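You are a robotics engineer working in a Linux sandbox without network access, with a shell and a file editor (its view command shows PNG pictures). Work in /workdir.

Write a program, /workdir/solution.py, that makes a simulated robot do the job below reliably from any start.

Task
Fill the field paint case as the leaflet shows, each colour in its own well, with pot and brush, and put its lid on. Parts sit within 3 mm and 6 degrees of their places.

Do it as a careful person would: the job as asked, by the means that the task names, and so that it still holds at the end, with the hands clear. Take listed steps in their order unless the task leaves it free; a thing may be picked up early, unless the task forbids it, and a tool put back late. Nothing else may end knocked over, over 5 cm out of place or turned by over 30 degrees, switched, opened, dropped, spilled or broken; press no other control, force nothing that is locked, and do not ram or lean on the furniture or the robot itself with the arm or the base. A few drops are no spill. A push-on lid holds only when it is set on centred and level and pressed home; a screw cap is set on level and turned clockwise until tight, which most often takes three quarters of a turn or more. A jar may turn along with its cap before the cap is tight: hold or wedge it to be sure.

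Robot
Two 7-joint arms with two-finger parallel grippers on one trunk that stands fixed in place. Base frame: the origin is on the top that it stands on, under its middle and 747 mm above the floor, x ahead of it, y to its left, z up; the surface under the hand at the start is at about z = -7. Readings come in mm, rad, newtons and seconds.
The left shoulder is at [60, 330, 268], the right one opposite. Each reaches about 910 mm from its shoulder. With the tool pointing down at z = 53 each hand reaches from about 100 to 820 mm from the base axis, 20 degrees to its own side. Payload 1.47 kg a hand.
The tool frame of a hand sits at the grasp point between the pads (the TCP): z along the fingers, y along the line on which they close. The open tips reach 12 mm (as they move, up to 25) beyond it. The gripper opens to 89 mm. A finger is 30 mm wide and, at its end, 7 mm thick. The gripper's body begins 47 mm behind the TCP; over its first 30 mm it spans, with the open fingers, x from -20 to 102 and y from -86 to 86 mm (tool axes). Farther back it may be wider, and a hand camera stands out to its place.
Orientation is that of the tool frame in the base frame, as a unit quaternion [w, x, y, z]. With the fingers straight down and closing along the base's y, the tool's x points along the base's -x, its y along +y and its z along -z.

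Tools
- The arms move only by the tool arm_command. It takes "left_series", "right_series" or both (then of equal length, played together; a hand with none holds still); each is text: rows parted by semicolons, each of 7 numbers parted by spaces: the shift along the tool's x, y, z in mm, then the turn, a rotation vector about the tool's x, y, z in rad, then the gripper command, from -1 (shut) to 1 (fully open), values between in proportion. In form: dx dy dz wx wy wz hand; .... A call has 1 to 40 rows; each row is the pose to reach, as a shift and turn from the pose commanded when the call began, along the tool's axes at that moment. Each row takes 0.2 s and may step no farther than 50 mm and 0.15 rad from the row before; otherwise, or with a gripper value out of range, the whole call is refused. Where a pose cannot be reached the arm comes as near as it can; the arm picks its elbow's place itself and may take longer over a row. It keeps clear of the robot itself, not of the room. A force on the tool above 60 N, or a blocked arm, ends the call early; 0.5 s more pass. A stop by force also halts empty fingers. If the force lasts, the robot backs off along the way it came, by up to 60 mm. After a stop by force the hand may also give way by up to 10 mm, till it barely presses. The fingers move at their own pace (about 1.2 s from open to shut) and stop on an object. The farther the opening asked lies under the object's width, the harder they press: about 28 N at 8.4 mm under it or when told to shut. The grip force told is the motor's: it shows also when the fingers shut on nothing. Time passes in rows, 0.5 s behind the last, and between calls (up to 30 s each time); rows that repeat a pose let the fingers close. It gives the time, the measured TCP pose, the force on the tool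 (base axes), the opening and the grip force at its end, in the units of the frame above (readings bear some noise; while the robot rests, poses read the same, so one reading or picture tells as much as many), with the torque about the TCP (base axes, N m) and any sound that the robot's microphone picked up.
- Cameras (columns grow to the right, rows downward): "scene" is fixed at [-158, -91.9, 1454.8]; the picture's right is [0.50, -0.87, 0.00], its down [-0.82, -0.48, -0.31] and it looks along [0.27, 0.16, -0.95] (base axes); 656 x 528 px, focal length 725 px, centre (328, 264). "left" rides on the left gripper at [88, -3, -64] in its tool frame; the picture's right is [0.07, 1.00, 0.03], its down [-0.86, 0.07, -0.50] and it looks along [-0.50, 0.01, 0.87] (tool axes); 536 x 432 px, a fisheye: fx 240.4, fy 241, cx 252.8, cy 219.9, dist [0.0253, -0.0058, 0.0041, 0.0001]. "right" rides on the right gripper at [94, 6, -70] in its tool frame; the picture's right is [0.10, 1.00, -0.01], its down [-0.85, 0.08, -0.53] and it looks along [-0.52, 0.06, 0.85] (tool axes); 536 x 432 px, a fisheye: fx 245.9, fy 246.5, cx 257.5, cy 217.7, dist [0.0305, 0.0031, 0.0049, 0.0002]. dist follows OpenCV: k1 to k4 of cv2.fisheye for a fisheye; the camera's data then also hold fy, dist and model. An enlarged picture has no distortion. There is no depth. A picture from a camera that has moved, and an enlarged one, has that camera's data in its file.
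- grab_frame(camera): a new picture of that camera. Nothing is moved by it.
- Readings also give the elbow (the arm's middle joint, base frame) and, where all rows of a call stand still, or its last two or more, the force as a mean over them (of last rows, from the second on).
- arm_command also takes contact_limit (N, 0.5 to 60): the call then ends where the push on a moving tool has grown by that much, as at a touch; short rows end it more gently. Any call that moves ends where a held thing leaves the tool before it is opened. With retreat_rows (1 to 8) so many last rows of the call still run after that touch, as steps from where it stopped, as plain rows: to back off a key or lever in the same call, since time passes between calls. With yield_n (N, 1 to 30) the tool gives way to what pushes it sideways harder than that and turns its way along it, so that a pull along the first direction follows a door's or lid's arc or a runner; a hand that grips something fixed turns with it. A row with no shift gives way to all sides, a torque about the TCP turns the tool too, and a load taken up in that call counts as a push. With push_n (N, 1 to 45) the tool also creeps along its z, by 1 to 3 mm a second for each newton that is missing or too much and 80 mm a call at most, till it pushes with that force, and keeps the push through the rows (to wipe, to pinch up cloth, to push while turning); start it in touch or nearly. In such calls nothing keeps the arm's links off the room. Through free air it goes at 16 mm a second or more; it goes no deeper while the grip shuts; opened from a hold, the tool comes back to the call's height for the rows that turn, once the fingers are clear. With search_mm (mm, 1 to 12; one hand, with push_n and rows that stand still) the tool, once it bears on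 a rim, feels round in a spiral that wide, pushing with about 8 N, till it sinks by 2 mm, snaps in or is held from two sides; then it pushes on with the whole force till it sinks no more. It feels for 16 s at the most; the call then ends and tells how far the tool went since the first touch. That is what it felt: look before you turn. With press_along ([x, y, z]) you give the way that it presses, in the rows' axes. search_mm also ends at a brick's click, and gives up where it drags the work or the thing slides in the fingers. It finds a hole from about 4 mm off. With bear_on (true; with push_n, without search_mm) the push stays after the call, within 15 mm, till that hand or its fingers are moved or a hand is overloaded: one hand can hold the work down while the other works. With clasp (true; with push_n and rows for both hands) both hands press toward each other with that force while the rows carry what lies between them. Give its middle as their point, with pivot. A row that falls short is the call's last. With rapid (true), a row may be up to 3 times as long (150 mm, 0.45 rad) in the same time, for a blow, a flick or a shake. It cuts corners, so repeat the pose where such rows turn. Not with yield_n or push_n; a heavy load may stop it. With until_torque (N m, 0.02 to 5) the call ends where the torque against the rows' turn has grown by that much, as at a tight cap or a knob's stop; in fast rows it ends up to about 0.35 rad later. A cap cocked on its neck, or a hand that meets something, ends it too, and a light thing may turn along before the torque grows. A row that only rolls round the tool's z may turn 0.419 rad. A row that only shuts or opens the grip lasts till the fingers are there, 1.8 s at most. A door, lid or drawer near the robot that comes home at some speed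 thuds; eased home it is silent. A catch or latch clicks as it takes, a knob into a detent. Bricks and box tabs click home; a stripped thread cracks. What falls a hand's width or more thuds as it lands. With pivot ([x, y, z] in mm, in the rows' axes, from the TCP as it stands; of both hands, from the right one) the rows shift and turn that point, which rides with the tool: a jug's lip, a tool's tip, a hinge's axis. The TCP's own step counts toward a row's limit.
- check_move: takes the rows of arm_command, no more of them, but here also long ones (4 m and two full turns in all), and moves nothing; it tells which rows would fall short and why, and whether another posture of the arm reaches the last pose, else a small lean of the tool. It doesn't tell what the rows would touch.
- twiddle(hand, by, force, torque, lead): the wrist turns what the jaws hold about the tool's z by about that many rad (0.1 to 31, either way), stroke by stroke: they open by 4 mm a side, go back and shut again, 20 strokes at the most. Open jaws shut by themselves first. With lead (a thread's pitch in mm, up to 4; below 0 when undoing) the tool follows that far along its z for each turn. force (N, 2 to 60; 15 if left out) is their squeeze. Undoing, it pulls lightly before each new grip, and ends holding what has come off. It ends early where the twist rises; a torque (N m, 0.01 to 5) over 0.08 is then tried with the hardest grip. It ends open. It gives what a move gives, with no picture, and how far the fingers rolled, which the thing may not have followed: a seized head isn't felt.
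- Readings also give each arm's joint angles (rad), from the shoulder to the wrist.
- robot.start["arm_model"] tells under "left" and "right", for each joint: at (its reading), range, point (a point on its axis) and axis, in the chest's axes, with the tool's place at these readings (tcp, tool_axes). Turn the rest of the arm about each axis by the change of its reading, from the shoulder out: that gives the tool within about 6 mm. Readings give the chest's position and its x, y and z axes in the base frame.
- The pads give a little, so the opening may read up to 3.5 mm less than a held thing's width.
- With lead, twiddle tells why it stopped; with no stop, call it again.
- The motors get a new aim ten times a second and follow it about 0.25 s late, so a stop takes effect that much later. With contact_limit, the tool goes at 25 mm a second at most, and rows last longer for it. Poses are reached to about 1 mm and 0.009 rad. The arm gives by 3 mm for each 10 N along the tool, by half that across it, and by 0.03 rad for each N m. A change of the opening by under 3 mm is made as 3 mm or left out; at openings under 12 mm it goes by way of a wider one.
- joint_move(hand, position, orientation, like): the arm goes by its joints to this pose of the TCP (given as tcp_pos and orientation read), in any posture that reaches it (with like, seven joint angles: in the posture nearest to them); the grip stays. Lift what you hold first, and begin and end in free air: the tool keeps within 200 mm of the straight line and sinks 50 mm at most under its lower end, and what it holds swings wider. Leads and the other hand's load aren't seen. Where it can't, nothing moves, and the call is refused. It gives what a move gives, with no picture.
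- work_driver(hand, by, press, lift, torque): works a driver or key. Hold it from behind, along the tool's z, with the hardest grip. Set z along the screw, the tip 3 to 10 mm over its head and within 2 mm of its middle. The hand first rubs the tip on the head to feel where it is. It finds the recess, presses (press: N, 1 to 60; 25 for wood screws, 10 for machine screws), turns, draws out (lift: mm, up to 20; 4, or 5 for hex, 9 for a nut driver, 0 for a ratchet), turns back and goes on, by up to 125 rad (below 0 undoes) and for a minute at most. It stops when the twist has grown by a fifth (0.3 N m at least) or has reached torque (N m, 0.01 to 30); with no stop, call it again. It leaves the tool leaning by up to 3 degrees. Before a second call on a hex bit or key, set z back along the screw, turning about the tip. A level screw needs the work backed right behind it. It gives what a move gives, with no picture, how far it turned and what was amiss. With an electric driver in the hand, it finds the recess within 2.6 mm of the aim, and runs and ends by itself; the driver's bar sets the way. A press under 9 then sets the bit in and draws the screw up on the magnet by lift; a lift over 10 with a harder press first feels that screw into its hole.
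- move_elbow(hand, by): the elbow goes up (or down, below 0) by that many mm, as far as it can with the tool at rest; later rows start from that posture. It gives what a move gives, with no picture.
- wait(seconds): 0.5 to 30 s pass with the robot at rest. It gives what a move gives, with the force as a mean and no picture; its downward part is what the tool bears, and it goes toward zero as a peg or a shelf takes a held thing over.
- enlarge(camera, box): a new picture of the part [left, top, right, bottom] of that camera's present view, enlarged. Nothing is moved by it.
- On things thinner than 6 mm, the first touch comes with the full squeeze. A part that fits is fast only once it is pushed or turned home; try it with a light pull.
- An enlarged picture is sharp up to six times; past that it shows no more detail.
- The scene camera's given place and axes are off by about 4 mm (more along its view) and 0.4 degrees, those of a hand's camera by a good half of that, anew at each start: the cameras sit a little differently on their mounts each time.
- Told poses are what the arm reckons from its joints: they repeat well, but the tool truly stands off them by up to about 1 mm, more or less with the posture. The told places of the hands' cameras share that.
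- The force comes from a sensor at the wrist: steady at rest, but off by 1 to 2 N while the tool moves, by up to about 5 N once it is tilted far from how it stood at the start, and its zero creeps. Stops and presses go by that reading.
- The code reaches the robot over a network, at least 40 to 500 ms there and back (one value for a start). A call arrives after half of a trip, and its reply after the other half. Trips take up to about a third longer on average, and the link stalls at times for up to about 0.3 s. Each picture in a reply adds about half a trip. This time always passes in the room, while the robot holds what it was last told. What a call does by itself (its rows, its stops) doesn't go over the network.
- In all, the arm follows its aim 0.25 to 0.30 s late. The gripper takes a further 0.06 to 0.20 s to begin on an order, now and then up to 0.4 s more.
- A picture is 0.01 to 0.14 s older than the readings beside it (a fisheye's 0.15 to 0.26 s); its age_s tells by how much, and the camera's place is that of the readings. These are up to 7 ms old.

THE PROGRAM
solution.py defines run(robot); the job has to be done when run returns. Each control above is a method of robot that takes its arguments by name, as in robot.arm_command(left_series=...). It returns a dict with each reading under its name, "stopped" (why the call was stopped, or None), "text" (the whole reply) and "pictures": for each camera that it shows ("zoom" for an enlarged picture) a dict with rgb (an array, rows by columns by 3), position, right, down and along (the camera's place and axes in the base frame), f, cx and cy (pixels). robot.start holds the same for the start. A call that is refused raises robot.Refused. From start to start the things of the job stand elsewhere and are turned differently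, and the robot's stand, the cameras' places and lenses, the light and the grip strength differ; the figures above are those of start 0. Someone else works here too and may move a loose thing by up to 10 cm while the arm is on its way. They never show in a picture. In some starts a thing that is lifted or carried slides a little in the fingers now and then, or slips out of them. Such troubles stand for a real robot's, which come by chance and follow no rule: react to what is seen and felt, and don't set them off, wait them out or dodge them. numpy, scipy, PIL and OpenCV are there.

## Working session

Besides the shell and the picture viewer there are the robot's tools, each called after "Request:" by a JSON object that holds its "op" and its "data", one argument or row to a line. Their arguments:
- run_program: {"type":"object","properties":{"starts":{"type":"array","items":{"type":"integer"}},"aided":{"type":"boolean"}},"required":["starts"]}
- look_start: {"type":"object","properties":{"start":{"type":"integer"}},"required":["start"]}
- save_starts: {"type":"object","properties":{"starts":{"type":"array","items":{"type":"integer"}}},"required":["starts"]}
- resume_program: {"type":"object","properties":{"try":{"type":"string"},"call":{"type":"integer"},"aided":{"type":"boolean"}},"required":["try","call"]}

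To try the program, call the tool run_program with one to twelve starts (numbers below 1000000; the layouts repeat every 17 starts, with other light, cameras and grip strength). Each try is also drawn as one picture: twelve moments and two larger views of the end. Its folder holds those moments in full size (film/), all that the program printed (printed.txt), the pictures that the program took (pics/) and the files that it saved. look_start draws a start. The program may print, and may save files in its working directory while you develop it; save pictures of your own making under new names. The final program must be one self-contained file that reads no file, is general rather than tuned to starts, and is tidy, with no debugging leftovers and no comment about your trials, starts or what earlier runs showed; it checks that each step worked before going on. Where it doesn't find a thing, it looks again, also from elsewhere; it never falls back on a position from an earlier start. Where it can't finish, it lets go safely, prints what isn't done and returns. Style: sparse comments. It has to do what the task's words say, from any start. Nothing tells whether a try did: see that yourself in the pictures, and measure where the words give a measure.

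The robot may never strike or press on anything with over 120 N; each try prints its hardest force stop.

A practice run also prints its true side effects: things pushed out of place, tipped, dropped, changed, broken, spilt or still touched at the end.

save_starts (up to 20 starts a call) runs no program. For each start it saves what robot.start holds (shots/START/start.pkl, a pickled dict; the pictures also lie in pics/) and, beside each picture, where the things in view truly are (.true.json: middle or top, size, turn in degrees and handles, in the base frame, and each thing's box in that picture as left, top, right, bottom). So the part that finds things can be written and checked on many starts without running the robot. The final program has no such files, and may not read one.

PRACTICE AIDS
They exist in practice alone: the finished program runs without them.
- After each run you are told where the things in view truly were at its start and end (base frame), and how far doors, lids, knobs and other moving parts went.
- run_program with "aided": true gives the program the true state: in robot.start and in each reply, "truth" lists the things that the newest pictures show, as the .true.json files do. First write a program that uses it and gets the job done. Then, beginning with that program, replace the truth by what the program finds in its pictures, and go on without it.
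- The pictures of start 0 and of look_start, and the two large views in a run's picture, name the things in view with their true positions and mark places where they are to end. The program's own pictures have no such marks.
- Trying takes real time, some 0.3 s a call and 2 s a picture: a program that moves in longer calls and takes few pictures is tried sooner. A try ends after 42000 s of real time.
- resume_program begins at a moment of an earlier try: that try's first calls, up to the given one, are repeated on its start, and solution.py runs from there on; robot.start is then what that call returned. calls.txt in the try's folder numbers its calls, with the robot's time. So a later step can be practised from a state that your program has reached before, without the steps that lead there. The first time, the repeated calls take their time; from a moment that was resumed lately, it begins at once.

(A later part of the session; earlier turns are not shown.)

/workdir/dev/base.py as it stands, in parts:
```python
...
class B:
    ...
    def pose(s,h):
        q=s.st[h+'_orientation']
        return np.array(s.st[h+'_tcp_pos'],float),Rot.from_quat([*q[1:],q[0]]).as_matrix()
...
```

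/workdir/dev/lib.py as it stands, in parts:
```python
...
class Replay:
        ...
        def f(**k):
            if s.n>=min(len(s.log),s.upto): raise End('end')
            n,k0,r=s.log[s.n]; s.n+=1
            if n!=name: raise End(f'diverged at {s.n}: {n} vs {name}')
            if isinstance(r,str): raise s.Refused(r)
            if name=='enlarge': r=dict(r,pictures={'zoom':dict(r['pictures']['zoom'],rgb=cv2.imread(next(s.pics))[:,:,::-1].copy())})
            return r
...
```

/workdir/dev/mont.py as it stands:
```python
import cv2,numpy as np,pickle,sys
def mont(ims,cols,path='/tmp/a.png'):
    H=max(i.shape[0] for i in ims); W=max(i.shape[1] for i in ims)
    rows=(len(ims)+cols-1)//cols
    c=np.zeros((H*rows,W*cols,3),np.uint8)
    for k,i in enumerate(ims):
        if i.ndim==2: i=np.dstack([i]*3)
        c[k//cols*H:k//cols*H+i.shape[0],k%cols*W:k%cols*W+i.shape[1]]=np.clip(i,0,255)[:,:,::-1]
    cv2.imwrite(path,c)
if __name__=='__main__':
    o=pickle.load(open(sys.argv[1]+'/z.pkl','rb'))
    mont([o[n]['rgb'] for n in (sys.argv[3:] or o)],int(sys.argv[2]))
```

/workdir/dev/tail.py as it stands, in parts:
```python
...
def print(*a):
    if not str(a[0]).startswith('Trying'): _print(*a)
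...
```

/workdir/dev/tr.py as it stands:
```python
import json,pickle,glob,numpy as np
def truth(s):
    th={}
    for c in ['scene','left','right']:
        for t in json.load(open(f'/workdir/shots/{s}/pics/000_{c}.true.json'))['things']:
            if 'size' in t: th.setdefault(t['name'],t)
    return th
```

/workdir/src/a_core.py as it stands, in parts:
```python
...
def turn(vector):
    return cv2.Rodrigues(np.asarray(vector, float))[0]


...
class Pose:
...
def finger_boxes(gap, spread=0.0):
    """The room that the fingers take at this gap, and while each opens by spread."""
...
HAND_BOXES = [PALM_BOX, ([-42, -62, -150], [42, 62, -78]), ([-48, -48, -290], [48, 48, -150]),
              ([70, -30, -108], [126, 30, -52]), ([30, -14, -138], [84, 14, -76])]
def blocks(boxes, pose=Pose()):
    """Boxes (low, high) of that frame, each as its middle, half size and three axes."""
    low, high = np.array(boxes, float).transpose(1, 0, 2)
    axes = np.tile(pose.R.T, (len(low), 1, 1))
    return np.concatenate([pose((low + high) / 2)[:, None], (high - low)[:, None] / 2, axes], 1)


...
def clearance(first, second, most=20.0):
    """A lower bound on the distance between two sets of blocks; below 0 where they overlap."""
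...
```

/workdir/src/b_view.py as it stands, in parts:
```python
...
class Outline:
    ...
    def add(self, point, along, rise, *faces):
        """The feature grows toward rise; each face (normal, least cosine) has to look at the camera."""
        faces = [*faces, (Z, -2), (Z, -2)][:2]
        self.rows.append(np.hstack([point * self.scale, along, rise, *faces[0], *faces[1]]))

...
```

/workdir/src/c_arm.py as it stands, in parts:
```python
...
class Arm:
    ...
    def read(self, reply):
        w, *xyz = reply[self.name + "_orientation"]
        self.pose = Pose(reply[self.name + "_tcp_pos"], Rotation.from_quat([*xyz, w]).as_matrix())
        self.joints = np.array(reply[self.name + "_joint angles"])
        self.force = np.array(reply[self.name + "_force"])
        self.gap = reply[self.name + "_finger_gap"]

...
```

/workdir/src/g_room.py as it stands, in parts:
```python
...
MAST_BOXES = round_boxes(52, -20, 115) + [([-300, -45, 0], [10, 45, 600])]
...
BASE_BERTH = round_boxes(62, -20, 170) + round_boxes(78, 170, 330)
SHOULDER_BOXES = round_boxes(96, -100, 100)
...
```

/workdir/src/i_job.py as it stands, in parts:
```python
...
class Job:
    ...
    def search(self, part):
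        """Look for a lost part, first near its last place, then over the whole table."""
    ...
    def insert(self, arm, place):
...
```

```bash
cd /workdir && for s in 6 9 10 11 12; do echo == $s; grep -B1 -A1 "REFUSED" runs/023_start$s/notes.txt | grep -v "^--\|REFUSED" | cut -c1-230; done; grep -B2 "no way to the pan 4\|no place to set" runs/023_start9/notes.txt | cut -c1-250;  grep -B2 "no way to the pan 12" runs/023_start6/notes.txt | cut -c1-250; grep -B3 "fell short" runs/023_start10/notes.txt | cut -c1-250
```

```text
== 6
#200 t238 grip pan 3 right 14.15 33.14 8.00 [  -4.7   -0.   -24.5  -31.3   -0.  -177.3]
#203 t246 CHECK right hand would fall short: row 9 (row 9: the arm would meet the other arm; short by 4.0 mm and 0.017 rad; no clear posture reaches the last pose from here; it does with the tool turned by [-0.087, 0
== 9
#163 t180 grip pan 2 left 38.81 31.90 8.00 [ -8.1   0.  -24.9   0.    7.    0. ]
#166 t184 CHECK left hand would fall short: row 18 (row 18: the arm would meet the other arm; short by 19.0 mm and 0.087 rad; no clear posture reaches the last pose from here; it does with the tool turned by [-0.14, 
#180 t199 grip pan 2 left 9.77 31.90 8.00 [  -0.1   -0.   -23.4  -15.7   -0.  -179.3]
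#184 t231 CHECK left hand would fall short: row 17, 18 (row 17: the arm would meet the other arm; short by 11.0 mm and 0.035 rad; no clear posture reaches the last pose from here; it does with the tool turned by [-0.
#198 t247 grip pan 2 left 49.49 31.90 8.00 [  -5.1   -0.   -24.9  -11.    -0.  -179.7]
#202 t254 CHECK left hand would fall short: row 18 (row 18: the arm would meet the other arm; short by 22.0 mm and 0.07 rad; no clear posture reaches the last pose from here; it does with the tool turned by [-0.262, 
#217 t270 grip pan 2 left 13.95 31.90 8.00 [  4.    0.  -23.4   0.   10.    0. ]
#221 t310 CHECK left hand would fall short: row 17, 18 (row 17: the arm would meet the other arm; short by 8.0 mm and 0.0 rad; no clear posture reaches the last pose from here; it does with the tool turned by [-0.14,
#234 t327 grip pan 2 left 58.80 31.90 8.00 [ -8.1   0.  -24.9   0.    7.    0. ]
#238 t334 CHECK left hand would fall short: row 17, 18 (row 17: the arm would meet the other arm; short by 15.0 mm and 0.017 rad; no clear posture reaches the last pose from here; it does with the tool turned by [-0.
== 10
#4 t7 find case 0.97 [311.72 118.84  33.32] -101.56
#12 t18 CHECK right hand would fall short: row 15, 16, 17, 18 (row 15: the arm would meet the other arm; short by 1.0 mm and 0.087 rad; no clear posture reaches the last pose from here; it does with the tool turned
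#14 t18 CHECK right hand would fall short: row 8, 9 (row 8: the arm would meet the other arm; short by 1.0 mm and 0.052 rad; no clear posture reaches the last pose from here; it does with the tool turned by [0.175,
== 11
#438 t562 grip pan 9 left 8.62 32.32 8.00 [  2.    0.  -23.2   0.    0.    0. ]
#441 t564 CHECK left hand would fall short: row 18 (row 18: the arm would meet the other arm; short by 9.0 mm and 0.035 rad; no clear posture reaches the last pose from here; it does with the tool turned by [-0.262, 
#455 t585 grip pan 9 left 28.64 32.32 8.00 [  2.    0.  -23.2   0.    0.    0. ]
#459 t591 CHECK left hand would fall short: row 18 (row 18: the arm would meet the other arm; short by 12.0 mm and 0.035 rad; no clear posture reaches the last pose from here; it does with the tool turned by [-0.262,
#473 t612 grip pan 9 left 38.25 32.32 8.00 [   8.1    0.   -24.8   11.     0.  -179.7]
#477 t618 CHECK left hand would fall short: row 15, 16, 17, 18 (row 15: the arm would meet the other arm; short by 8.0 mm and 0.0 rad; no clear posture reaches the last pose from here; it does with the tool turned by
#491 t641 grip pan 9 left 38.60 32.32 8.00 [   5.     0.   -23.2   -0.    -0.  -180. ]
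#495 t647 CHECK left hand would fall short: row 16, 17, 18 (row 16: the arm would meet the other arm; short by 6.0 mm and 0.0 rad; no clear posture reaches the last pose from here; it does with the tool turned by [-0
== 12
#300 t389 grip pan 5 left 9.54 31.42 8.00 [  -2.    -0.   -23.4   -0.    -0.  -180. ]
#309 t402 exam pan 5 [ 257.02 -339.49    6.72] 0.84 0.87 [ 1.4  1.1  1.6 -0.8  0.5  0. ]
#265 t404 held pan 2 0.76 [ 0.1 -0.2  0.6 -0.7  0.4  0.6] 32.00
#266 t404 CHECK left hand would fall short: row 29, 30, 31, 32, 33, 34, 35, 36 (row 29: joint 2, 7 at its end (1 is at the shoulder); short by 2.0 mm and 1.082 rad; another posture of the arm reaches the last pose)
#266 t404 TROUBLE there is no place to set the pan 2 down
--
#395 t602 grip pan 4 left 8.32 31.90 8.00 [  2.    0.  -23.3   0.    0.    0. ]
#398 t608 CHECK left hand would fall short: row 1 (row 1: the arm would meet the other arm; short by 25.0 mm and 0.0 rad; no clear posture reaches the last pose from here; it does with the tool turned by [-0.262, 0.0
#398 t608 TROUBLE there is no way to the pan 4
--
#408 t624 grip pan 4 left 28.31 31.90 8.00 [  2.    0.  -23.3   0.    0.    0. ]
#411 t630 CHECK left hand would fall short: row 1 (row 1: the arm would meet the other arm; short by 25.0 mm and 0.0 rad; no clear posture reaches the last pose from here; it does with the tool turned by [-0.262, 0.0
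#411 t630 TROUBLE there is no way to the pan 4
#1028 t2070 grip pan 12 left 32.25 33.14 8.00 [  2.    0.  -24.6   0.    7.    0. ]
#1030 t2073 CHECK left hand would fall short: row 1 (row 1: the arm would meet the other arm; short by 4.0 mm and 0.0 rad; no clear posture reaches the last pose from here; it does with the tool turned by [-0.227, -0.1
#1030 t2073 TROUBLE there is no way to the pan 12
#724 t985 held lid 0.72 [-0.1 -0.4  0.7  0.1 -0.3 -0. ] 15.60
#725 t985 case 0.77 [ 0.6  0.5  0.8 -0.  -0.  -0.2]
#728 t995 insert lid 0.64 [ 0.  -0.3 -0.6] [ 0.4 -0.2  0.6  0.1 -0.2  0. ]
#729 t1001 TROUBLE the right hand fell short
```

```bash
cd /workdir && cat > dev/selfhit.py <<'E'
exec(open('/workdir/dev/lib.py').read())
import re
class F2:
    Refused=KeyError
out=[]
for d in sorted(glob.glob('runs/02[2-9]_*')):
    st,log=pickle.load(open(d+'/log.pkl','rb')); f=F2(); f.start=st
    arms={n:Arm(f,n) for n in ('left','right')}; seen=set()
    for i,(n,k,r) in enumerate(log):
        if isinstance(r,dict) and 'right_tcp_pos' in r:
            for a in arms.values(): a.read(r)
        if n=='check_move' and 'fall short' in r['text']:
            h='left' if 'left_series' in k else 'right'; a=arms[h]; o=arms['right' if h=='left' else 'left']
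            rows=np.array([[float(v) for v in row.split()] for row in k[h+'_series'].split(';')])
            m=re.search(r'\(row (\d+): ([^;]*); short by ([\d.]+) mm and ([\d.]+) rad',r['text'])
            if not m: print(r['text']); continue
            row=rows[int(m[1])-1]; pose=a.pose@Pose(row[:3],turn(row[3:6])); gap=44.4*(row[6]+1) if row[6]>-0.99 else a.gap
            key=(tuple((pose.p/25).round()),round(pose.yaw/30),m[2])
            if key in seen: continue
            seen.add(key)
            body=blocks(finger_boxes(gap)+HAND_BOXES,pose)
            c=clearance(body,np.concatenate([blocks(SHOULDER_BOXES,Pose(o.shoulder)),blocks(BASE_BERTH,Pose(o.shoulder*[1,1,0]))]),300)
            own=clearance(body,blocks(BASE_BERTH,Pose(a.shoulder*[1,1,0])),300); mast=clearance(body,blocks(MAST_BOXES),300)
            out.append((m[2][:40],-c,d[5:],i+1,h[0],len(rows),pose.p.round(),round(pose.yaw),round(180-pose.tilt),round(gap),round(own),round(mast),m[3],m[4]))
out.sort(key=lambda x:x[:2]); cnt=Counter()
for x in out:
    cnt[x[0]]+=1
    if cnt[x[0]]<(28 if 'other' in x[0] else 8): print(x[0][-22:],'other %.0f'%-x[1],*x[2:10],'own',x[10],'mast',x[11],'short',*x[12:])
print(cnt)
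E
python3 dev/selfhit.py
```

```text
end (1 is at the shoul other 181 023_start9 266 l 39 [313.  21. 158.] -171 9 32 own 213 mast 234 short 2.0 1.082
end (1 is at the shoul other -9 023_start9 195 l 1 [  60. -178.   23.] 11 7 56 own 300 mast 69 short 206.0 0.611
end (1 is at the shoul other -11 023_start9 250 l 1 [  64. -180.   25.] 11 7 56 own 300 mast 71 short 205.0 0.611
 (1 is at the shoulder other 300 022_start0 635 l 1 [420. 151.  35.] -91 1 36 own 222 mast 300 short 14.0 0.279
 (1 is at the shoulder other 300 022_start4 498 l 1 [451. 114.  35.] -97 1 35 own 270 mast 300 short 17.0 0.384
 (1 is at the shoulder other 300 023_start8 1643 l 1 [470. 147.  36.] -103 1 35 own 296 mast 300 short 25.0 0.559
 (1 is at the shoulder other 300 023_start9 775 l 1 [411. 112.  33.] -92 1 35 own 218 mast 297 short 10.0 0.209
 (1 is at the shoulder other 10 022_start0 287 r 1 [189. 232.  30.] 4 46 46 own 300 mast 150 short 120.0 0.384
 (1 is at the shoulder other -8 023_start9 178 l 1 [  70. -176.   23.] 11 7 56 own 300 mast 69 short 201.0 0.611
uld meet the other arm other 138 023_start10 14 r 9 [329. 150. 140.] -144 25 89 own 300 mast 277 short 1.0 0.052
uld meet the other arm other 124 023_start10 12 r 18 [320. 159. 141.] -129 23 89 own 300 mast 249 short 1.0 0.087
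uld meet the other arm other 23 022_start1 682 r 1 [243. 360.  42.] -94 1 36 own 300 mast 278 short 22.0 0.052
uld meet the other arm other 18 023_start11 495 l 18 [ 107. -146.  128.] -168 0 56 own 300 mast 54 short 6.0 0.0
uld meet the other arm other 17 023_start9 221 l 18 [ 121. -141.  117.] -168 10 56 own 300 mast 54 short 8.0 0.0
uld meet the other arm other 16 023_start11 477 l 18 [ 126. -143.  135.] -167 6 56 own 300 mast 63 short 8.0 0.0
uld meet the other arm other 15 023_start9 184 l 18 [ 117. -142.  117.] 15 10 56 own 300 mast 54 short 11.0 0.035
uld meet the other arm other 14 023_start9 166 l 18 [  88. -148.  118.] -169 7 56 own 300 mast 48 short 19.0 0.087
uld meet the other arm other 14 023_start11 441 l 18 [  61. -152.  122.] 10 0 56 own 300 mast 43 short 9.0 0.035
uld meet the other arm other 13 023_start9 202 l 18 [  93. -148.  118.] 11 7 56 own 300 mast 48 short 22.0 0.07
uld meet the other arm other 12 023_start11 459 l 18 [  64. -154.  124.] 10 0 56 own 300 mast 45 short 12.0 0.035
uld meet the other arm other 9 023_start6 203 r 9 [178. 209. 167.] -162 20 57 own 300 mast 156 short 4.0 0.017
uld meet the other arm other 6 022_start3 465 l 1 [ 221. -297.   22.] -195 0 57 own 300 mast 216 short 32.0 0.087
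uld meet the other arm other 2 023_start10 570 r 1 [211. 328.  24.] -174 0 46 own 300 mast 210 short 62.0 0.017
uld meet the other arm other 1 023_start8 131 r 1 [170. 198.  24.] -84 0 45 own 300 mast 101 short 9.0 0.017
uld meet the other arm other 1 023_start8 133 r 1 [170. 198.  24.] -264 0 45 own 300 mast 101 short 7.0 0.035
uld meet the other arm other -2 023_start9 398 l 1 [ 201. -243.   67.] -238 0 89 own 300 mast 208 short 25.0 0.0
uld meet the other arm other -3 023_start9 570 l 1 [ 123. -181.   21.] -142 0 56 own 300 mast 98 short 18.0 0.122
uld meet the other arm other -3 023_start9 179 l 1 [  57. -179.   21.] -169 0 56 own 300 mast 69 short 9.0 0.0
uld meet the other arm other -4 023_start9 421 l 1 [ 192. -231.   31.] -238 0 56 own 300 mast 192 short 25.0 0.052
uld meet the other arm other -4 023_start9 161 l 1 [  64. -177.   22.] -169 0 56 own 300 mast 68 short 15.0 0.07
uld meet the other arm other -4 023_start9 160 l 1 [  60. -178.   22.] 11 0 56 own 300 mast 68 short 17.0 0.052
uld meet the other arm other -5 023_start8 129 r 1 [170. 200.  23.] -174 0 56 own 300 mast 104 short 11.0 0.035
uld meet the other arm other -5 023_start8 130 r 1 [170. 200.  23.] 6 0 56 own 300 mast 104 short 12.0 0.052
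uld meet the other arm other -5 022_start3 259 l 1 [ 119. -181.   23.] -207 0 57 own 300 mast 85 short 9.0 0.017
uld meet the other arm other -6 022_start3 344 l 1 [ 130. -186.   58.] -27 20 57 own 300 mast 66 short 4.0 0.0
uld meet the other arm other -6 023_start10 364 r 1 [170. 259.  28.] -214 7 46 own 300 mast 190 short 21.0 0.157
 meet the robot's body other 300 023_start6 123 r 1 [ 145. -365.  266.] -58 20 89 own -19 mast 243 short 20.0 0.0
 meet the robot's body other 262 023_start8 1654 l 29 [276. 120.  75.] 76 0 11 own 120 mast 154 short 1.0 1.274
 meet the robot's body other 230 023_start6 804 r 32 [442. -20.  77.] -6 0 33 own 237 mast 262 short 0.0 0.07
 meet the robot's body other 196 023_start6 298 r 35 [298.   7.  78.] 10 0 22 own 203 mast 117 short 0.0 0.052
 meet the robot's body other 169 023_start10 155 l 1 [158.  19.  28.] -233 30 46 own 55 mast 17 short 409.0 1.326
 meet the robot's body other 83 023_start6 715 l 1 [ 159. -100.   20.] -203 0 57 own 279 mast 80 short 441.0 0.89
 meet the robot's body other 77 023_start10 447 l 1 [ 77. -53.  26.] -226 7 57 own 243 mast 0 short 482.0 1.292
Counter({'the arm would meet the other arm': 61, "the arm would meet the robot's body": 37, 'joint 7 at its end (1 is at the shoulder': 6, 'joint 2, 7 at its end (1 is at the shoul': 3})
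```

```bash
cd /workdir && sed -n '/^#277/,/^#395/p' runs/023_start9/notes.txt | cut -c1-130 | grep -v "case"; python3 - <<'E'
import pickle
st,log=pickle.load(open('/workdir/runs/023_start9/log.pkl','rb'))
last={}
for i,(n,k,r) in enumerate(log):
    if isinstance(r,dict):
        for t in r.get('truth') or []:
            if 'orange' in t['name'] or 'red paint' in t['name']:
                v=(tuple(round(x) for x in t['middle']),)
                if last.get(t['name'])!=v and i>280: print(i+1,t['name'][6:12],t['middle'],t.get('turn'),t.get('size'))
                last[t['name']]=v
E
```

```text
#277 t438 stopover [263.97   2.31  32.52] 160.00 0.37
#286 t452 exam pan 2 [265.3    5.88  16.57] 0.77 0.58 [ 1.8  1.3 -0.3  0.2 -0.3  0.2]
#289 t458 grip pan 2 right 6.25 31.90 8.00 [   2.     0.   -23.3   -0.    -0.  -180. ]
#295 t467 exam pan 2 [264.49   7.82  16.44] 0.80 0.74 [ 0.3 -0.3  1.1 -0.6 -0.6 -0.1]
#299 t472 gap 32.00 [-0.4 -0.7  0.6]
#304 t476 held pan 2 0.66 [ 0.  -0.3 -0.   1.5  1.2 -1.3] 32.00
#308 t484 insert pan 2 2.19 [-0.1 -2.8  6.8] [-0.4 -2.   2.2 -0.3  0.2 -0.4]
#309 t487 wiggle -0.41 [ 0.3 -2.5  1.8] [-0.5 -0.1 -0.4  0.3 -0.  -0.1]
#310 t488 pressed -0.41 [-0.5 -1.5  1.5] 32.00
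#316 t494 exam pan 2 [319.96  84.54  13.44] 0.83 0.62 [ 0.1  0.4  0.4  0.1 -0.6  1. ]
#316 t494 SEATED pan 2 [ 0.2 -0.3  0.1 -0.   0.   1. ]
#317 t494 grip pan 3 right 15.08 31.90 8.00 [  5.    0.  -23.3   0.    0.    0. ]
#323 t504 exam pan 3 [ 63.7  109.79  -2.38] 0.84 0.64 [-0.9  0.5  1.4 -0.1  0.6  0. ]
#327 t508 gap 32.00 [-0.1 -0.6  0.8]
#332 t514 held pan 3 0.64 [ 0.   0.2  0.6 -0.4 -0.4 -0.2] 32.00
#336 t522 insert pan 3 4.46 [-2.4 -4.9 11.2] [ 0.8  0.2  4.5 -0.1  0.4  0. ]
#337 t524 wiggle 3.95 [-2.3 -2.9 10.9] [-1.2  0.5  3.9  0.   0.6  0.2]
#337 t524 TROUBLE the pan 3 did not go in
#348 t535 held pan 3 0.69 [ 0.   0.  -0.   0.3  0.1  0.3] 32.00
#352 t543 insert pan 3 4.69 [-1.  -3.1 10.9] [-1.1 -0.1  4.7 -0.3  0.4  0.2]
#353 t546 wiggle 4.71 [-2.4 -2.2 10.7] [-1.2 -0.2  4.7 -0.3  0.2 -0. ]
#353 t546 TROUBLE the pan 3 did not go in
#364 t558 held pan 3 0.60 [-0.7  0.2  0.7 -0.   0.5  0. ] 32.00
#368 t566 insert pan 3 5.80 [-2.9 -6.4 13.7] [ 0.3  2.1  5.8 -0.1  0.2 -0. ]
#369 t569 wiggle 5.89 [-2.2 -6.3 13.2] [-0.2  2.3  5.9 -0.3  0.2 -0.2]
#369 t569 TROUBLE the pan 3 did not go in
#380 t580 held pan 3 0.65 [ 0.6 -0.1 -0.5 -0.1 -0.5 -0.1] 32.00
#384 t588 insert pan 3 -0.28 [-0.5 -0.2  0.9] [ 0.5  0.1 -0.3  0.3  0.1 -0. ]
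#385 t589 pressed -0.77 [-1.6 -1.8  5.1] 32.00
#391 t595 exam pan 3 [320.34  56.66  13.16] 0.66 0.76 [-0.2 -0.   0.6 -0.2  0.7  0.1]
#391 t595 SEATED pan 3 [ 0.1 -0.1  0.2 -0.   0.   0.1]
#395 t602 grip pan 4 left 8.32 31.90 8.00 [  2.    0.  -23.3   0.    0.    0. ]Traceback (most recent call last):
  File "<stdin>", line 8, in <module>
KeyError: 'middle'
```

```bash
cd /workdir && cat > dev/tt.py <<'E'
import pickle,sys
st,log=pickle.load(open(sys.argv[1]+'/log.pkl','rb')); a,b=int(sys.argv[2]),int(sys.argv[3])
last={}
for i,(n,k,r) in enumerate(log):
    if isinstance(r,dict):
        for t in r.get('truth') or []:
            if any(w in t['name'] for w in sys.argv[4:]):
                v={x:y for x,y in t.items() if x not in('name','box','boxes','camera')}
                if last.get(t['name'])!=v and a<=i+1<=b: print(i+1,t['name'][6:14],str(v)[:150])
                last[t['name']]=v
E
python3 dev/tt.py runs/023_start9 280 900 orange "red paint" yellow | head -40
cat > dev/pp.py <<'E'
import pickle,sys,glob,cv2
sys.path.insert(0,'/workdir/dev'); from mont import mont
run=sys.argv[1]; st,log=pickle.load(open(run+'/log.pkl','rb'))
pics=sorted(glob.glob(run+'/pics/*_zoom.png'),key=lambda f:int(f.split('/')[-1].split('_')[0]))
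idx=[i+1 for i,l in enumerate(log) if l[0]=='enlarge' and not isinstance(l[2],str)]
ims=[]
for c in map(int,sys.argv[2:]):
    j=min(range(len(idx)),key=lambda j:abs(idx[j]-c)); im=cv2.imread(pics[j])[:,:,::-1].copy(); cv2.putText(im,str(idx[j]),(5,25),0,0.8,(255,255,0),2); ims.append(im)
mont(ims)
E
cat dev/mont.py; python3 dev/pp.py runs/023_start9 315 333 349 365 381 390
```

```text
280 orange p {'centre': [265.0, 7.0, 17.0], 'size': [21.0, 32.0, 12.0], 'yaw': -103.0, 'tilt': 0, 'foot_top_z': [11.0, 22.0]}
300 orange p {'centre': [265.0, 7.0, 51.0], 'size': [21.0, 32.0, 12.0], 'yaw': -103.0, 'tilt': 0, 'foot_top_z': [45.0, 57.0]}
301 orange p {'centre': [265.0, 8.0, 52.0], 'size': [21.0, 32.0, 12.0], 'yaw': -103.0, 'tilt': 0, 'foot_top_z': [46.0, 58.0]}
302 orange p {'centre': [320.0, 84.0, 47.0], 'size': [21.0, 32.0, 12.0], 'yaw': -93.0, 'tilt': 1, 'foot_top_z': [41.0, 54.0]}
303 orange p {'centre': [320.0, 84.0, 48.0], 'size': [21.0, 32.0, 12.0], 'yaw': -93.0, 'tilt': 1, 'foot_top_z': [41.0, 54.0]}
307 orange p {'centre': [318.0, 85.0, 22.0], 'size': [21.0, 32.0, 12.0], 'yaw': -92.0, 'tilt': 8, 'foot_top_z': [14.0, 30.0]}
308 yellow p {'centre': [321.0, 110.0, 12.0], 'size': [21.0, 32.0, 12.0], 'yaw': 88.0, 'tilt': 0, 'foot_top_z': [6.0, 18.0]}
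308 orange p {'centre': [322.0, 83.0, 16.0], 'size': [21.0, 32.0, 12.0], 'yaw': -92.0, 'tilt': 2, 'foot_top_z': [9.0, 22.0]}
309 yellow p {'centre': [321.0, 110.0, 13.0], 'size': [21.0, 32.0, 12.0], 'yaw': 88.0, 'tilt': 0, 'foot_top_z': [7.0, 19.0]}
309 orange p {'centre': [320.0, 83.0, 13.0], 'size': [21.0, 32.0, 12.0], 'yaw': -91.0, 'tilt': 2, 'foot_top_z': [7.0, 19.0]}
310 orange p {'centre': [320.0, 83.0, 13.0], 'size': [21.0, 32.0, 12.0], 'yaw': -92.0, 'tilt': 1, 'foot_top_z': [7.0, 19.0]}
312 orange p {'centre': [320.0, 84.0, 13.0], 'size': [21.0, 32.0, 12.0], 'yaw': -92.0, 'tilt': 0, 'foot_top_z': [7.0, 19.0]}
327 red pain {'centre': [65.0, 109.0, -2.0], 'size': [21.0, 32.0, 12.0], 'yaw': 108.0, 'tilt': 0, 'foot_top_z': [-8.0, 4.0]}
328 red pain {'centre': [64.0, 109.0, 33.0], 'size': [21.0, 32.0, 12.0], 'yaw': 108.0, 'tilt': 0, 'foot_top_z': [27.0, 39.0]}
329 red pain {'centre': [64.0, 110.0, 33.0], 'size': [21.0, 32.0, 12.0], 'yaw': 108.0, 'tilt': 0, 'foot_top_z': [27.0, 39.0]}
330 red pain {'centre': [319.0, 58.0, 49.0], 'size': [21.0, 32.0, 12.0], 'yaw': 87.0, 'tilt': 0, 'foot_top_z': [43.0, 55.0]}
335 red pain {'centre': [320.0, 59.0, 22.0], 'size': [21.0, 32.0, 12.0], 'yaw': 88.0, 'tilt': 9, 'foot_top_z': [13.0, 30.0]}
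336 yellow p {'centre': [321.0, 110.0, 12.0], 'size': [21.0, 32.0, 12.0], 'yaw': 88.0, 'tilt': 0, 'foot_top_z': [6.0, 18.0]}
336 orange p {'centre': [320.0, 84.0, 13.0], 'size': [21.0, 32.0, 12.0], 'yaw': -92.0, 'tilt': 8, 'foot_top_z': [6.0, 20.0]}
336 red pain {'centre': [319.0, 57.0, 18.0], 'size': [21.0, 32.0, 12.0], 'yaw': 88.0, 'tilt': 1, 'foot_top_z': [11.0, 24.0]}
337 yellow p {'centre': [321.0, 111.0, 12.0], 'size': [21.0, 32.0, 12.0], 'yaw': 88.0, 'tilt': 0, 'foot_top_z': [6.0, 18.0]}
337 orange p {'centre': [320.0, 84.0, 12.0], 'size': [21.0, 32.0, 12.0], 'yaw': -92.0, 'tilt': 0, 'foot_top_z': [6.0, 18.0]}
337 red pain {'centre': [319.0, 59.0, 17.0], 'size': [21.0, 32.0, 12.0], 'yaw': 88.0, 'tilt': 1, 'foot_top_z': [11.0, 23.0]}
338 orange p {'centre': [321.0, 85.0, 12.0], 'size': [21.0, 32.0, 12.0], 'yaw': -93.0, 'tilt': 0, 'foot_top_z': [6.0, 18.0]}
339 yellow p {'centre': [321.0, 111.0, 13.0], 'size': [21.0, 32.0, 12.0], 'yaw': 88.0, 'tilt': 0, 'foot_top_z': [7.0, 19.0]}
339 orange p {'centre': [320.0, 84.0, 13.0], 'size': [21.0, 32.0, 12.0], 'yaw': -93.0, 'tilt': 0, 'foot_top_z': [7.0, 19.0]}
339 red pain {'centre': [319.0, 57.0, 38.0], 'size': [21.0, 32.0, 12.0], 'yaw': 88.0, 'tilt': 1, 'foot_top_z': [32.0, 44.0]}
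341 red pain {'centre': [259.0, -5.0, 253.0], 'size': [21.0, 32.0, 12.0], 'yaw': 58.0, 'tilt': 10, 'foot_top_z': [246.0, 261.0]}
342 red pain {'centre': [260.0, -4.0, 254.0], 'size': [21.0, 32.0, 12.0], 'yaw': 58.0, 'tilt': 10, 'foot_top_z': [247.0, 262.0]}
346 red pain {'centre': [319.0, 58.0, 49.0], 'size': [21.0, 32.0, 12.0], 'yaw': 88.0, 'tilt': 0, 'foot_top_z': [43.0, 55.0]}
351 orange p {'centre': [319.0, 84.0, 13.0], 'size': [21.0, 32.0, 12.0], 'yaw': -93.0, 'tilt': 0, 'foot_top_z': [7.0, 19.0]}
351 red pain {'centre': [319.0, 58.0, 22.0], 'size': [21.0, 32.0, 12.0], 'yaw': 88.0, 'tilt': 8, 'foot_top_z': [13.0, 30.0]}
352 yellow p {'centre': [321.0, 111.0, 12.0], 'size': [21.0, 32.0, 12.0], 'yaw': 88.0, 'tilt': 0, 'foot_top_z': [6.0, 18.0]}
352 orange p {'centre': [320.0, 85.0, 12.0], 'size': [21.0, 32.0, 12.0], 'yaw': -93.0, 'tilt': 0, 'foot_top_z': [6.0, 18.0]}
352 red pain {'centre': [319.0, 60.0, 17.0], 'size': [21.0, 32.0, 12.0], 'yaw': 87.0, 'tilt': 1, 'foot_top_z': [11.0, 23.0]}
355 yellow p {'centre': [321.0, 109.0, 13.0], 'size': [21.0, 32.0, 12.0], 'yaw': 88.0, 'tilt': 0, 'foot_top_z': [7.0, 19.0]}
355 orange p {'centre': [320.0, 83.0, 32.0], 'size': [21.0, 32.0, 12.0], 'yaw': -93.0, 'tilt': 0, 'foot_top_z': [26.0, 38.0]}
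355 red pain {'centre': [319.0, 58.0, 37.0], 'size': [21.0, 32.0, 12.0], 'yaw': 87.0, 'tilt': 0, 'foot_top_z': [31.0, 43.0]}
357 orange p {'centre': [274.0, 18.0, 253.0], 'size': [21.0, 32.0, 12.0], 'yaw': -122.0, 'tilt': 10, 'foot_top_z': [245.0, 260.0]}
357 red pain {'centre': [260.0, -3.0, 254.0], 'size': [21.0, 32.0, 12.0], 'yaw': 58.0, 'tilt': 10, 'foot_top_z': [246.0, 261.0]}
import cv2,numpy as np,pickle,sys
def mont(ims,cols,path='/tmp/a.png'):
    H=max(i.shape[0] for i in ims); W=max(i.shape[1] for i in ims)
    rows=(len(ims)+cols-1)//cols
    c=np.zeros((H*rows,W*cols,3),np.uint8)
    for k,i in enumerate(ims):
        if i.ndim==2: i=np.dstack([i]*3)
        c[k//cols*H:k//cols*H+i.shape[0],k%cols*W:k%cols*W+i.shape[1]]=np.clip(i,0,255)[:,:,::-1]
    cv2.imwrite(path,c)
if __name__=='__main__':
    o=pickle.load(open(sys.argv[1]+'/z.pkl','rb'))
    mont([o[n]['rgb'] for n in (sys.argv[3:] or o)],int(sys.argv[2]))Traceback (most recent call last):
  File "/workdir/dev/pp.py", line 9, in <module>
    mont(ims)
    ~~~~^^^^^
TypeError: mont() missing 1 required positional argument: 'cols'
```

```bash
cd /workdir && python3 dev/tt.py runs/023_start9 358 1200 orange | tail -12; sed -i 's/^mont(ims)/mont(ims,min(3,len(ims)))/' dev/pp.py; python3 dev/pp.py runs/023_start9 829 831 844; sed -n '/^#829/,/^#870/p' runs/023_start9/notes.txt | grep -v " ok \|exam pan [3-9]\|exam pan 1[0-2]" | cut -c1-130
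```

```text
499 orange p {'centre': [318.0, 84.0, 23.0], 'size': [21.0, 32.0, 12.0], 'yaw': -91.0, 'tilt': 90, 'foot_top_z': [7.0, 39.0]}
500 orange p {'centre': [318.0, 83.0, 23.0], 'size': [21.0, 32.0, 12.0], 'yaw': -91.0, 'tilt': 90, 'foot_top_z': [7.0, 39.0]}
531 orange p {'centre': [318.0, 83.0, 23.0], 'size': [21.0, 32.0, 12.0], 'yaw': -90.0, 'tilt': 90, 'foot_top_z': [7.0, 39.0]}
562 orange p {'centre': [318.0, 85.0, 23.0], 'size': [21.0, 32.0, 12.0], 'yaw': -90.0, 'tilt': 90, 'foot_top_z': [7.0, 39.0]}
620 orange p {'centre': [319.0, 85.0, 23.0], 'size': [21.0, 32.0, 12.0], 'yaw': -91.0, 'tilt': 90, 'foot_top_z': [7.0, 39.0]}
622 orange p {'centre': [319.0, 85.0, 23.0], 'size': [21.0, 32.0, 12.0], 'yaw': -90.0, 'tilt': 90, 'foot_top_z': [7.0, 39.0]}
623 orange p {'centre': [318.0, 85.0, 23.0], 'size': [21.0, 32.0, 12.0], 'yaw': -90.0, 'tilt': 90, 'foot_top_z': [7.0, 39.0]}
701 orange p {'centre': [319.0, 84.0, 23.0], 'size': [21.0, 32.0, 12.0], 'yaw': -90.0, 'tilt': 90, 'foot_top_z': [7.0, 39.0]}
702 orange p {'centre': [319.0, 84.0, 23.0], 'size': [21.0, 32.0, 12.0], 'yaw': -91.0, 'tilt': 90, 'foot_top_z': [7.0, 39.0]}
731 orange p {'centre': [319.0, 84.0, 23.0], 'size': [21.0, 32.0, 12.0], 'yaw': -91.0, 'tilt': 90, 'foot_top_z': [6.0, 39.0]}
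732 orange p {'centre': [319.0, 84.0, 23.0], 'size': [21.0, 32.0, 12.0], 'yaw': -91.0, 'tilt': 90, 'foot_top_z': [7.0, 39.0]}
757 orange p {'centre': [319.0, 83.0, 23.0], 'size': [21.0, 32.0, 12.0], 'yaw': -90.0, 'tilt': 90, 'foot_top_z': [7.0, 39.0]}
#829 t1212 case 0.78 [-0.4  0.4  0.1  0.   0.   0. ]
#830 t1212 exam pan 1 [325.28 109.85  13.45] 0.60 0.00 [ 0.1 -0.3  0.  -0.   0.   0. ]
#831 t1212 exam pan 2 [324.37  83.47  13.45] 0.84 0.00 [26.7 -0.1  0.  -0.  -0.  -0.1]
#831 t1212 inspect pan 2 ASKEW [0. 0. 0. 0. 0. 0.]
#842 t1212 exam brush [232.66  47.32  13.17] 0.65 0.00 [ 1.3 -1.1 -0.  -0.  -0.   1.6]
#843 t1212 exam pot [293.56 -70.13  17.49] 0.85 0.00 [ 0.6  0.2  0.   0.  -0.  -3.5]
#844 t1212 grip pan 2 left 21.79 31.90 3.00 [   0.     0.   -23.3   -0.    -0.  -180. ]
#849 t1224 case 0.64 [ 0.2 -0.3 -0.6 -0.   0.  -0.1]
#850 t1224 exam pan 2 [324.11  83.26  12.82] 0.80 1.12 [27.4 -0.   1.  -0.2 -1.1  0. ]
#850 t1224 TROUBLE the pan 2 is not where it was
#856 t1231 exam pan 2 [197.09  75.88   3.87] 0.81 3.67 [-20.6  -5.3 -72.8 -66.2 -56.   62.3]
#860 t1236 exam pan 2 [362.   -17.75  -1.24] 0.66 173.74 [-14.3   2.2  44.4  85.1  -6.5  -4.6]
#867 t1244 exam pan 2 [263.88 -22.37   8.6 ] 0.72 1.28 [-2.4  5.1  5.9 36.8  1.5 12.7]
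#877 t1258 exam pan 2 [268.62  -5.65   3.74] 0.82 2.45 [ -5.6  -4.3 -12.4  -1.7 -84.5  -1.7]
#878 t1258 exam pan 2 [271.04  21.41   4.32] 0.79 2.92 [  -0.6   -2.8   14.1 -116.1    3.2  133.1]
#899 t1284 exam pan 2 [272.76  71.3    2.76] 0.82 5.75 [ -6.9   0.3 -38.4   4.2 -92.5   4.3]
#900 t1284 exam pan 2 [270.81  43.92   2.41] 0.82 6.20 [  -5.8   -0.5  -11.7  128.4    5.1 -120.2]
#904 t1288 exam pan 2 [519.67 121.79  -1.61] 0.43 121.59 [-23.3  21.4  23.9 -11.5  -5.4 -86. ]
#908 t1292 exam pan 2 [319.91  65.29  -0.06] 0.67 3.12 [-39.9   6.5  -5.5 -87.7  -2.7   2.1]
#933 t1325 exam pan 2 [357.82 -94.2    3.9 ] 0.36 78.26 [  7.8 -16.  -27.4 -92.2 -15.2   1.9]
#967 t1378 case 0.73 [-0.1  0.3  0.3  0.   0.  -0. ]
#968 t1378 exam pan 1 [325.38 109.73  13.12] 0.59 0.00 [ 0.3 -0.4  0.  -0.   0.   0.1]
#979 t1378 exam brush [232.7   47.29  12.84] 0.67 0.00 [ 1.3 -1.2 -0.  -0.  -0.   1.4]
#980 t1378 exam pot [293.48 -70.22  17.16] 0.85 0.00 [ 0.6  0.4  0.  -0.  -0.  96.1]
#1014 t1427 exam pan 2 [ 320.07 -319.3     3.18] 0.51 46.85 [  1.8 -30.1 -64.7 121.1  28.9 -89.2]
#1023 t1439 exam pan 2 [272.76  71.38   3.04] 0.82 4.42 [  -7.5   -0.1  -38.4  126.1    4.8 -123.9]
#1024 t1439 exam pan 2 [273.79  43.92   2.64] 0.82 6.59 [  -6.3    2.2  -11.7  129.5    6.6 -117.8]
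#1031 t1448 exam pan 2 [320.07  65.67   0.05] 0.64 2.96 [-40.1   5.8  -5.6 -87.8  -3.6   2.7]
#1056 t1480 exam pan 2 [357.51 -92.89   4.42] 0.37 79.20 [  8.7 -16.9 -26.6 -91.2 -15.1   0.8]
#1090 t1537 case 0.73 [-0.  -0.2  0.1  0.   0.   0.1]
#1091 t1537 exam pan 1 [325.11 109.8   13.17] 0.60 0.00 [ 0.  -0.3  0.  -0.   0.   0.1]
#1091 t1537 inspect pan 1 ASKEW [ 3.5 -0.   3.4 -0.  -0.   0.3]
#1102 t1537 exam brush [232.48  47.28  12.89] 0.67 0.00 [ 1.1 -1.  -0.  -0.  -0.  -0.3]
#1103 t1537 exam pot [293.36 -70.18  17.22] 0.84 0.00 [ 0.5  0.2  0.  -0.  -0.  93.9]
```

View /tmp/a.png

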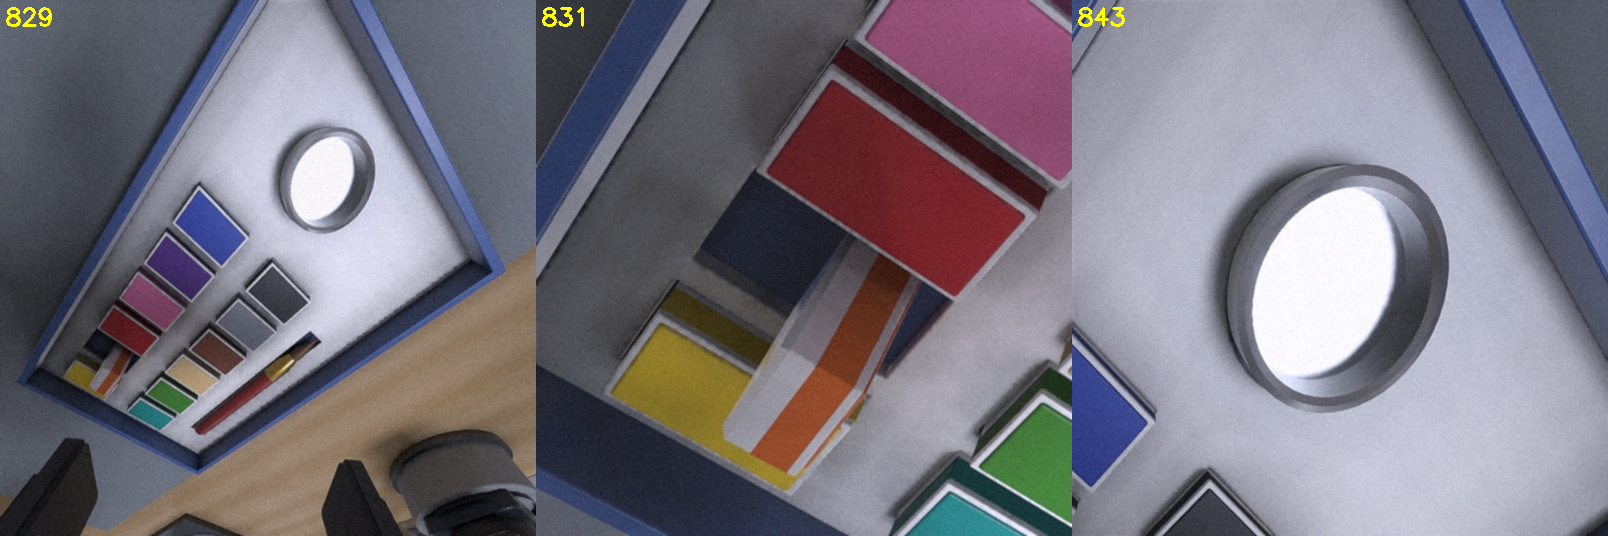

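```bash
cd /workdir && sed -n '/^#728/,$p' runs/023_start11/notes.txt | grep  "pan [12] \|case" | cut -c1-130; grep assign runs/023_start11/notes.txt | cut -c1-150 | head -12
```

```text
#728 t960 case 0.77 [ 0.1 -0.2  0.   0.   0.   0.1]
#729 t960 exam pan 1 [326.13 144.1   20.64] 0.79 0.00 [26.8 -0.3  0.   0.  -0.   0.5]
#729 t960 inspect pan 1 ok [ 0.6 -0.3  0.7 -1.  -1.5  0.4]
#730 t960 exam pan 2 [324.43 117.42  20.64] 0.84 0.00 [26.8  0.2  0.   0.  -0.   0.5]
#730 t960 inspect pan 2 ASKEW [0. 0. 0. 0. 0. 0.]
#743 t960 grip pan 2 left 25.74 32.32 3.00 [  0.    0.  -23.2   0.    0.    0. ]
#748 t973 case 0.73 [ 0.1 -0.6 -1.  -0.   0.  -0.1]
#749 t973 exam pan 2 [323.97 117.24  19.63] 0.81 1.56 [-27.   -0.4   1.5   2.4   0.5 179.8]
#749 t973 SEATED pan 2 [-0.1 -0.3  1.  -0.3  0.9  0.4]
#753 t980 case 0.76 [-0.5  0.6  0.9  0.   0.   0.1]
#754 t980 exam pan 1 [326.24 144.42  20.56] 0.83 0.65 [27.5 -0.1  0.7  0.4  0.5  0.2]
#754 t980 inspect pan 1 ASKEW [ 2.5  0.1  3.4  0.  -0.  -0.1]
#755 t980 exam pan 2 [324.54 117.74  20.55] 0.84 0.54 [27.2  0.3  0.7 -0.5  0.1  0.8]
#755 t980 inspect pan 2 ok [ 0.3 -0.3  0.4  0.  -0.   0.5]
#768 t980 grip pan 1 left 16.84 32.32 5.00 [   5.     0.   -23.2   -0.    -0.  -180. ]
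#773 t992 case 0.61 [-0.1 -0.6 -0.2 -0.   0.  -0.1]
#774 t992 exam pan 1 [325.78 144.47  20.36] 0.84 0.66 [ 0.7 -0.2  0.6 -0.2 -0.6  0.1]
#774 t992 SEATED pan 1 [ 0.4 -0.2  0.3  0.  -0.  -0.1]
#778 t997 case 0.77 [0.2 0.5 0.3 0.  0.  0.1]
#779 t997 exam pan 1 [326.1  144.34  20.64] 0.79 0.00 [26.8 -0.4  0.   0.  -0.   0.5]
#779 t997 inspect pan 1 ok [ 0.1 -0.4  0.   0.  -0.  -0. ]
#780 t997 exam pan 2 [324.41 117.66  20.64] 0.84 0.00 [26.8  0.2  0.   0.  -0.   0.5]
#780 t997 inspect pan 2 ASKEW [0. 0. 0. 0. 0. 0.]
#126 t138 assign pan 10 [268.28 307.3   15.04] 0.00 0.83 [0.62 0.47 0.42] [0.68 0.49 0.41]
#126 t138 assign pan 11 [378.19 368.56  15.04] 0.00 0.75 [0.63 0.65 0.7 ] [0.69 0.72 0.81]
#126 t138 assign pan 2 [321.98 269.77  15.07] 0.16 0.72 [0.99 0.65 0.44] [1.31 0.78 0.43]
#126 t138 assign pan 5 [282.88 211.15  15.04] 0.00 0.79 [0.43 0.23 0.64] [0.64 0.49 0.96]
#126 t138 assign pan 12 [103.94 136.77   4.45] 0.00 0.73 [0.3  0.31 0.34] [0.41 0.42 0.47]
#126 t138 assign pan 7 [ 41.46 129.7    4.45] 0.00 0.66 [0.22 0.67 0.73] [0.31 0.76 0.78]
#126 t138 assign pan 4 [155.82  25.52   8.99] 15.21 0.82 [1.01 0.63 0.79] [1.36 0.79 1.05]
#126 t138 assign pan 1 [ 257.9  -121.51   15.41] 1.31 0.84 [1.04 0.96 0.18] [1.33 1.19 0.46]
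#126 t138 assign pan 8 [ 192.84 -177.96   15.04] 0.00 0.83 [0.34 0.61 0.33] [0.45 0.72 0.42]
#126 t138 assign pan 3 [ 263.84 -349.62   15.47] 1.28 0.81 [0.88 0.29 0.24] [1.18 0.49 0.49]
#126 t138 assign pan 6 [ 200.02 -315.54   15.04] 0.00 0.73 [0.39 0.44 0.87] [0.51 0.63 1.21]
#126 t138 assign pan 9 [  43.22 -166.71    4.45] 0.00 0.67 [0.95 0.84 0.61] [1.03 0.91 0.69]
```

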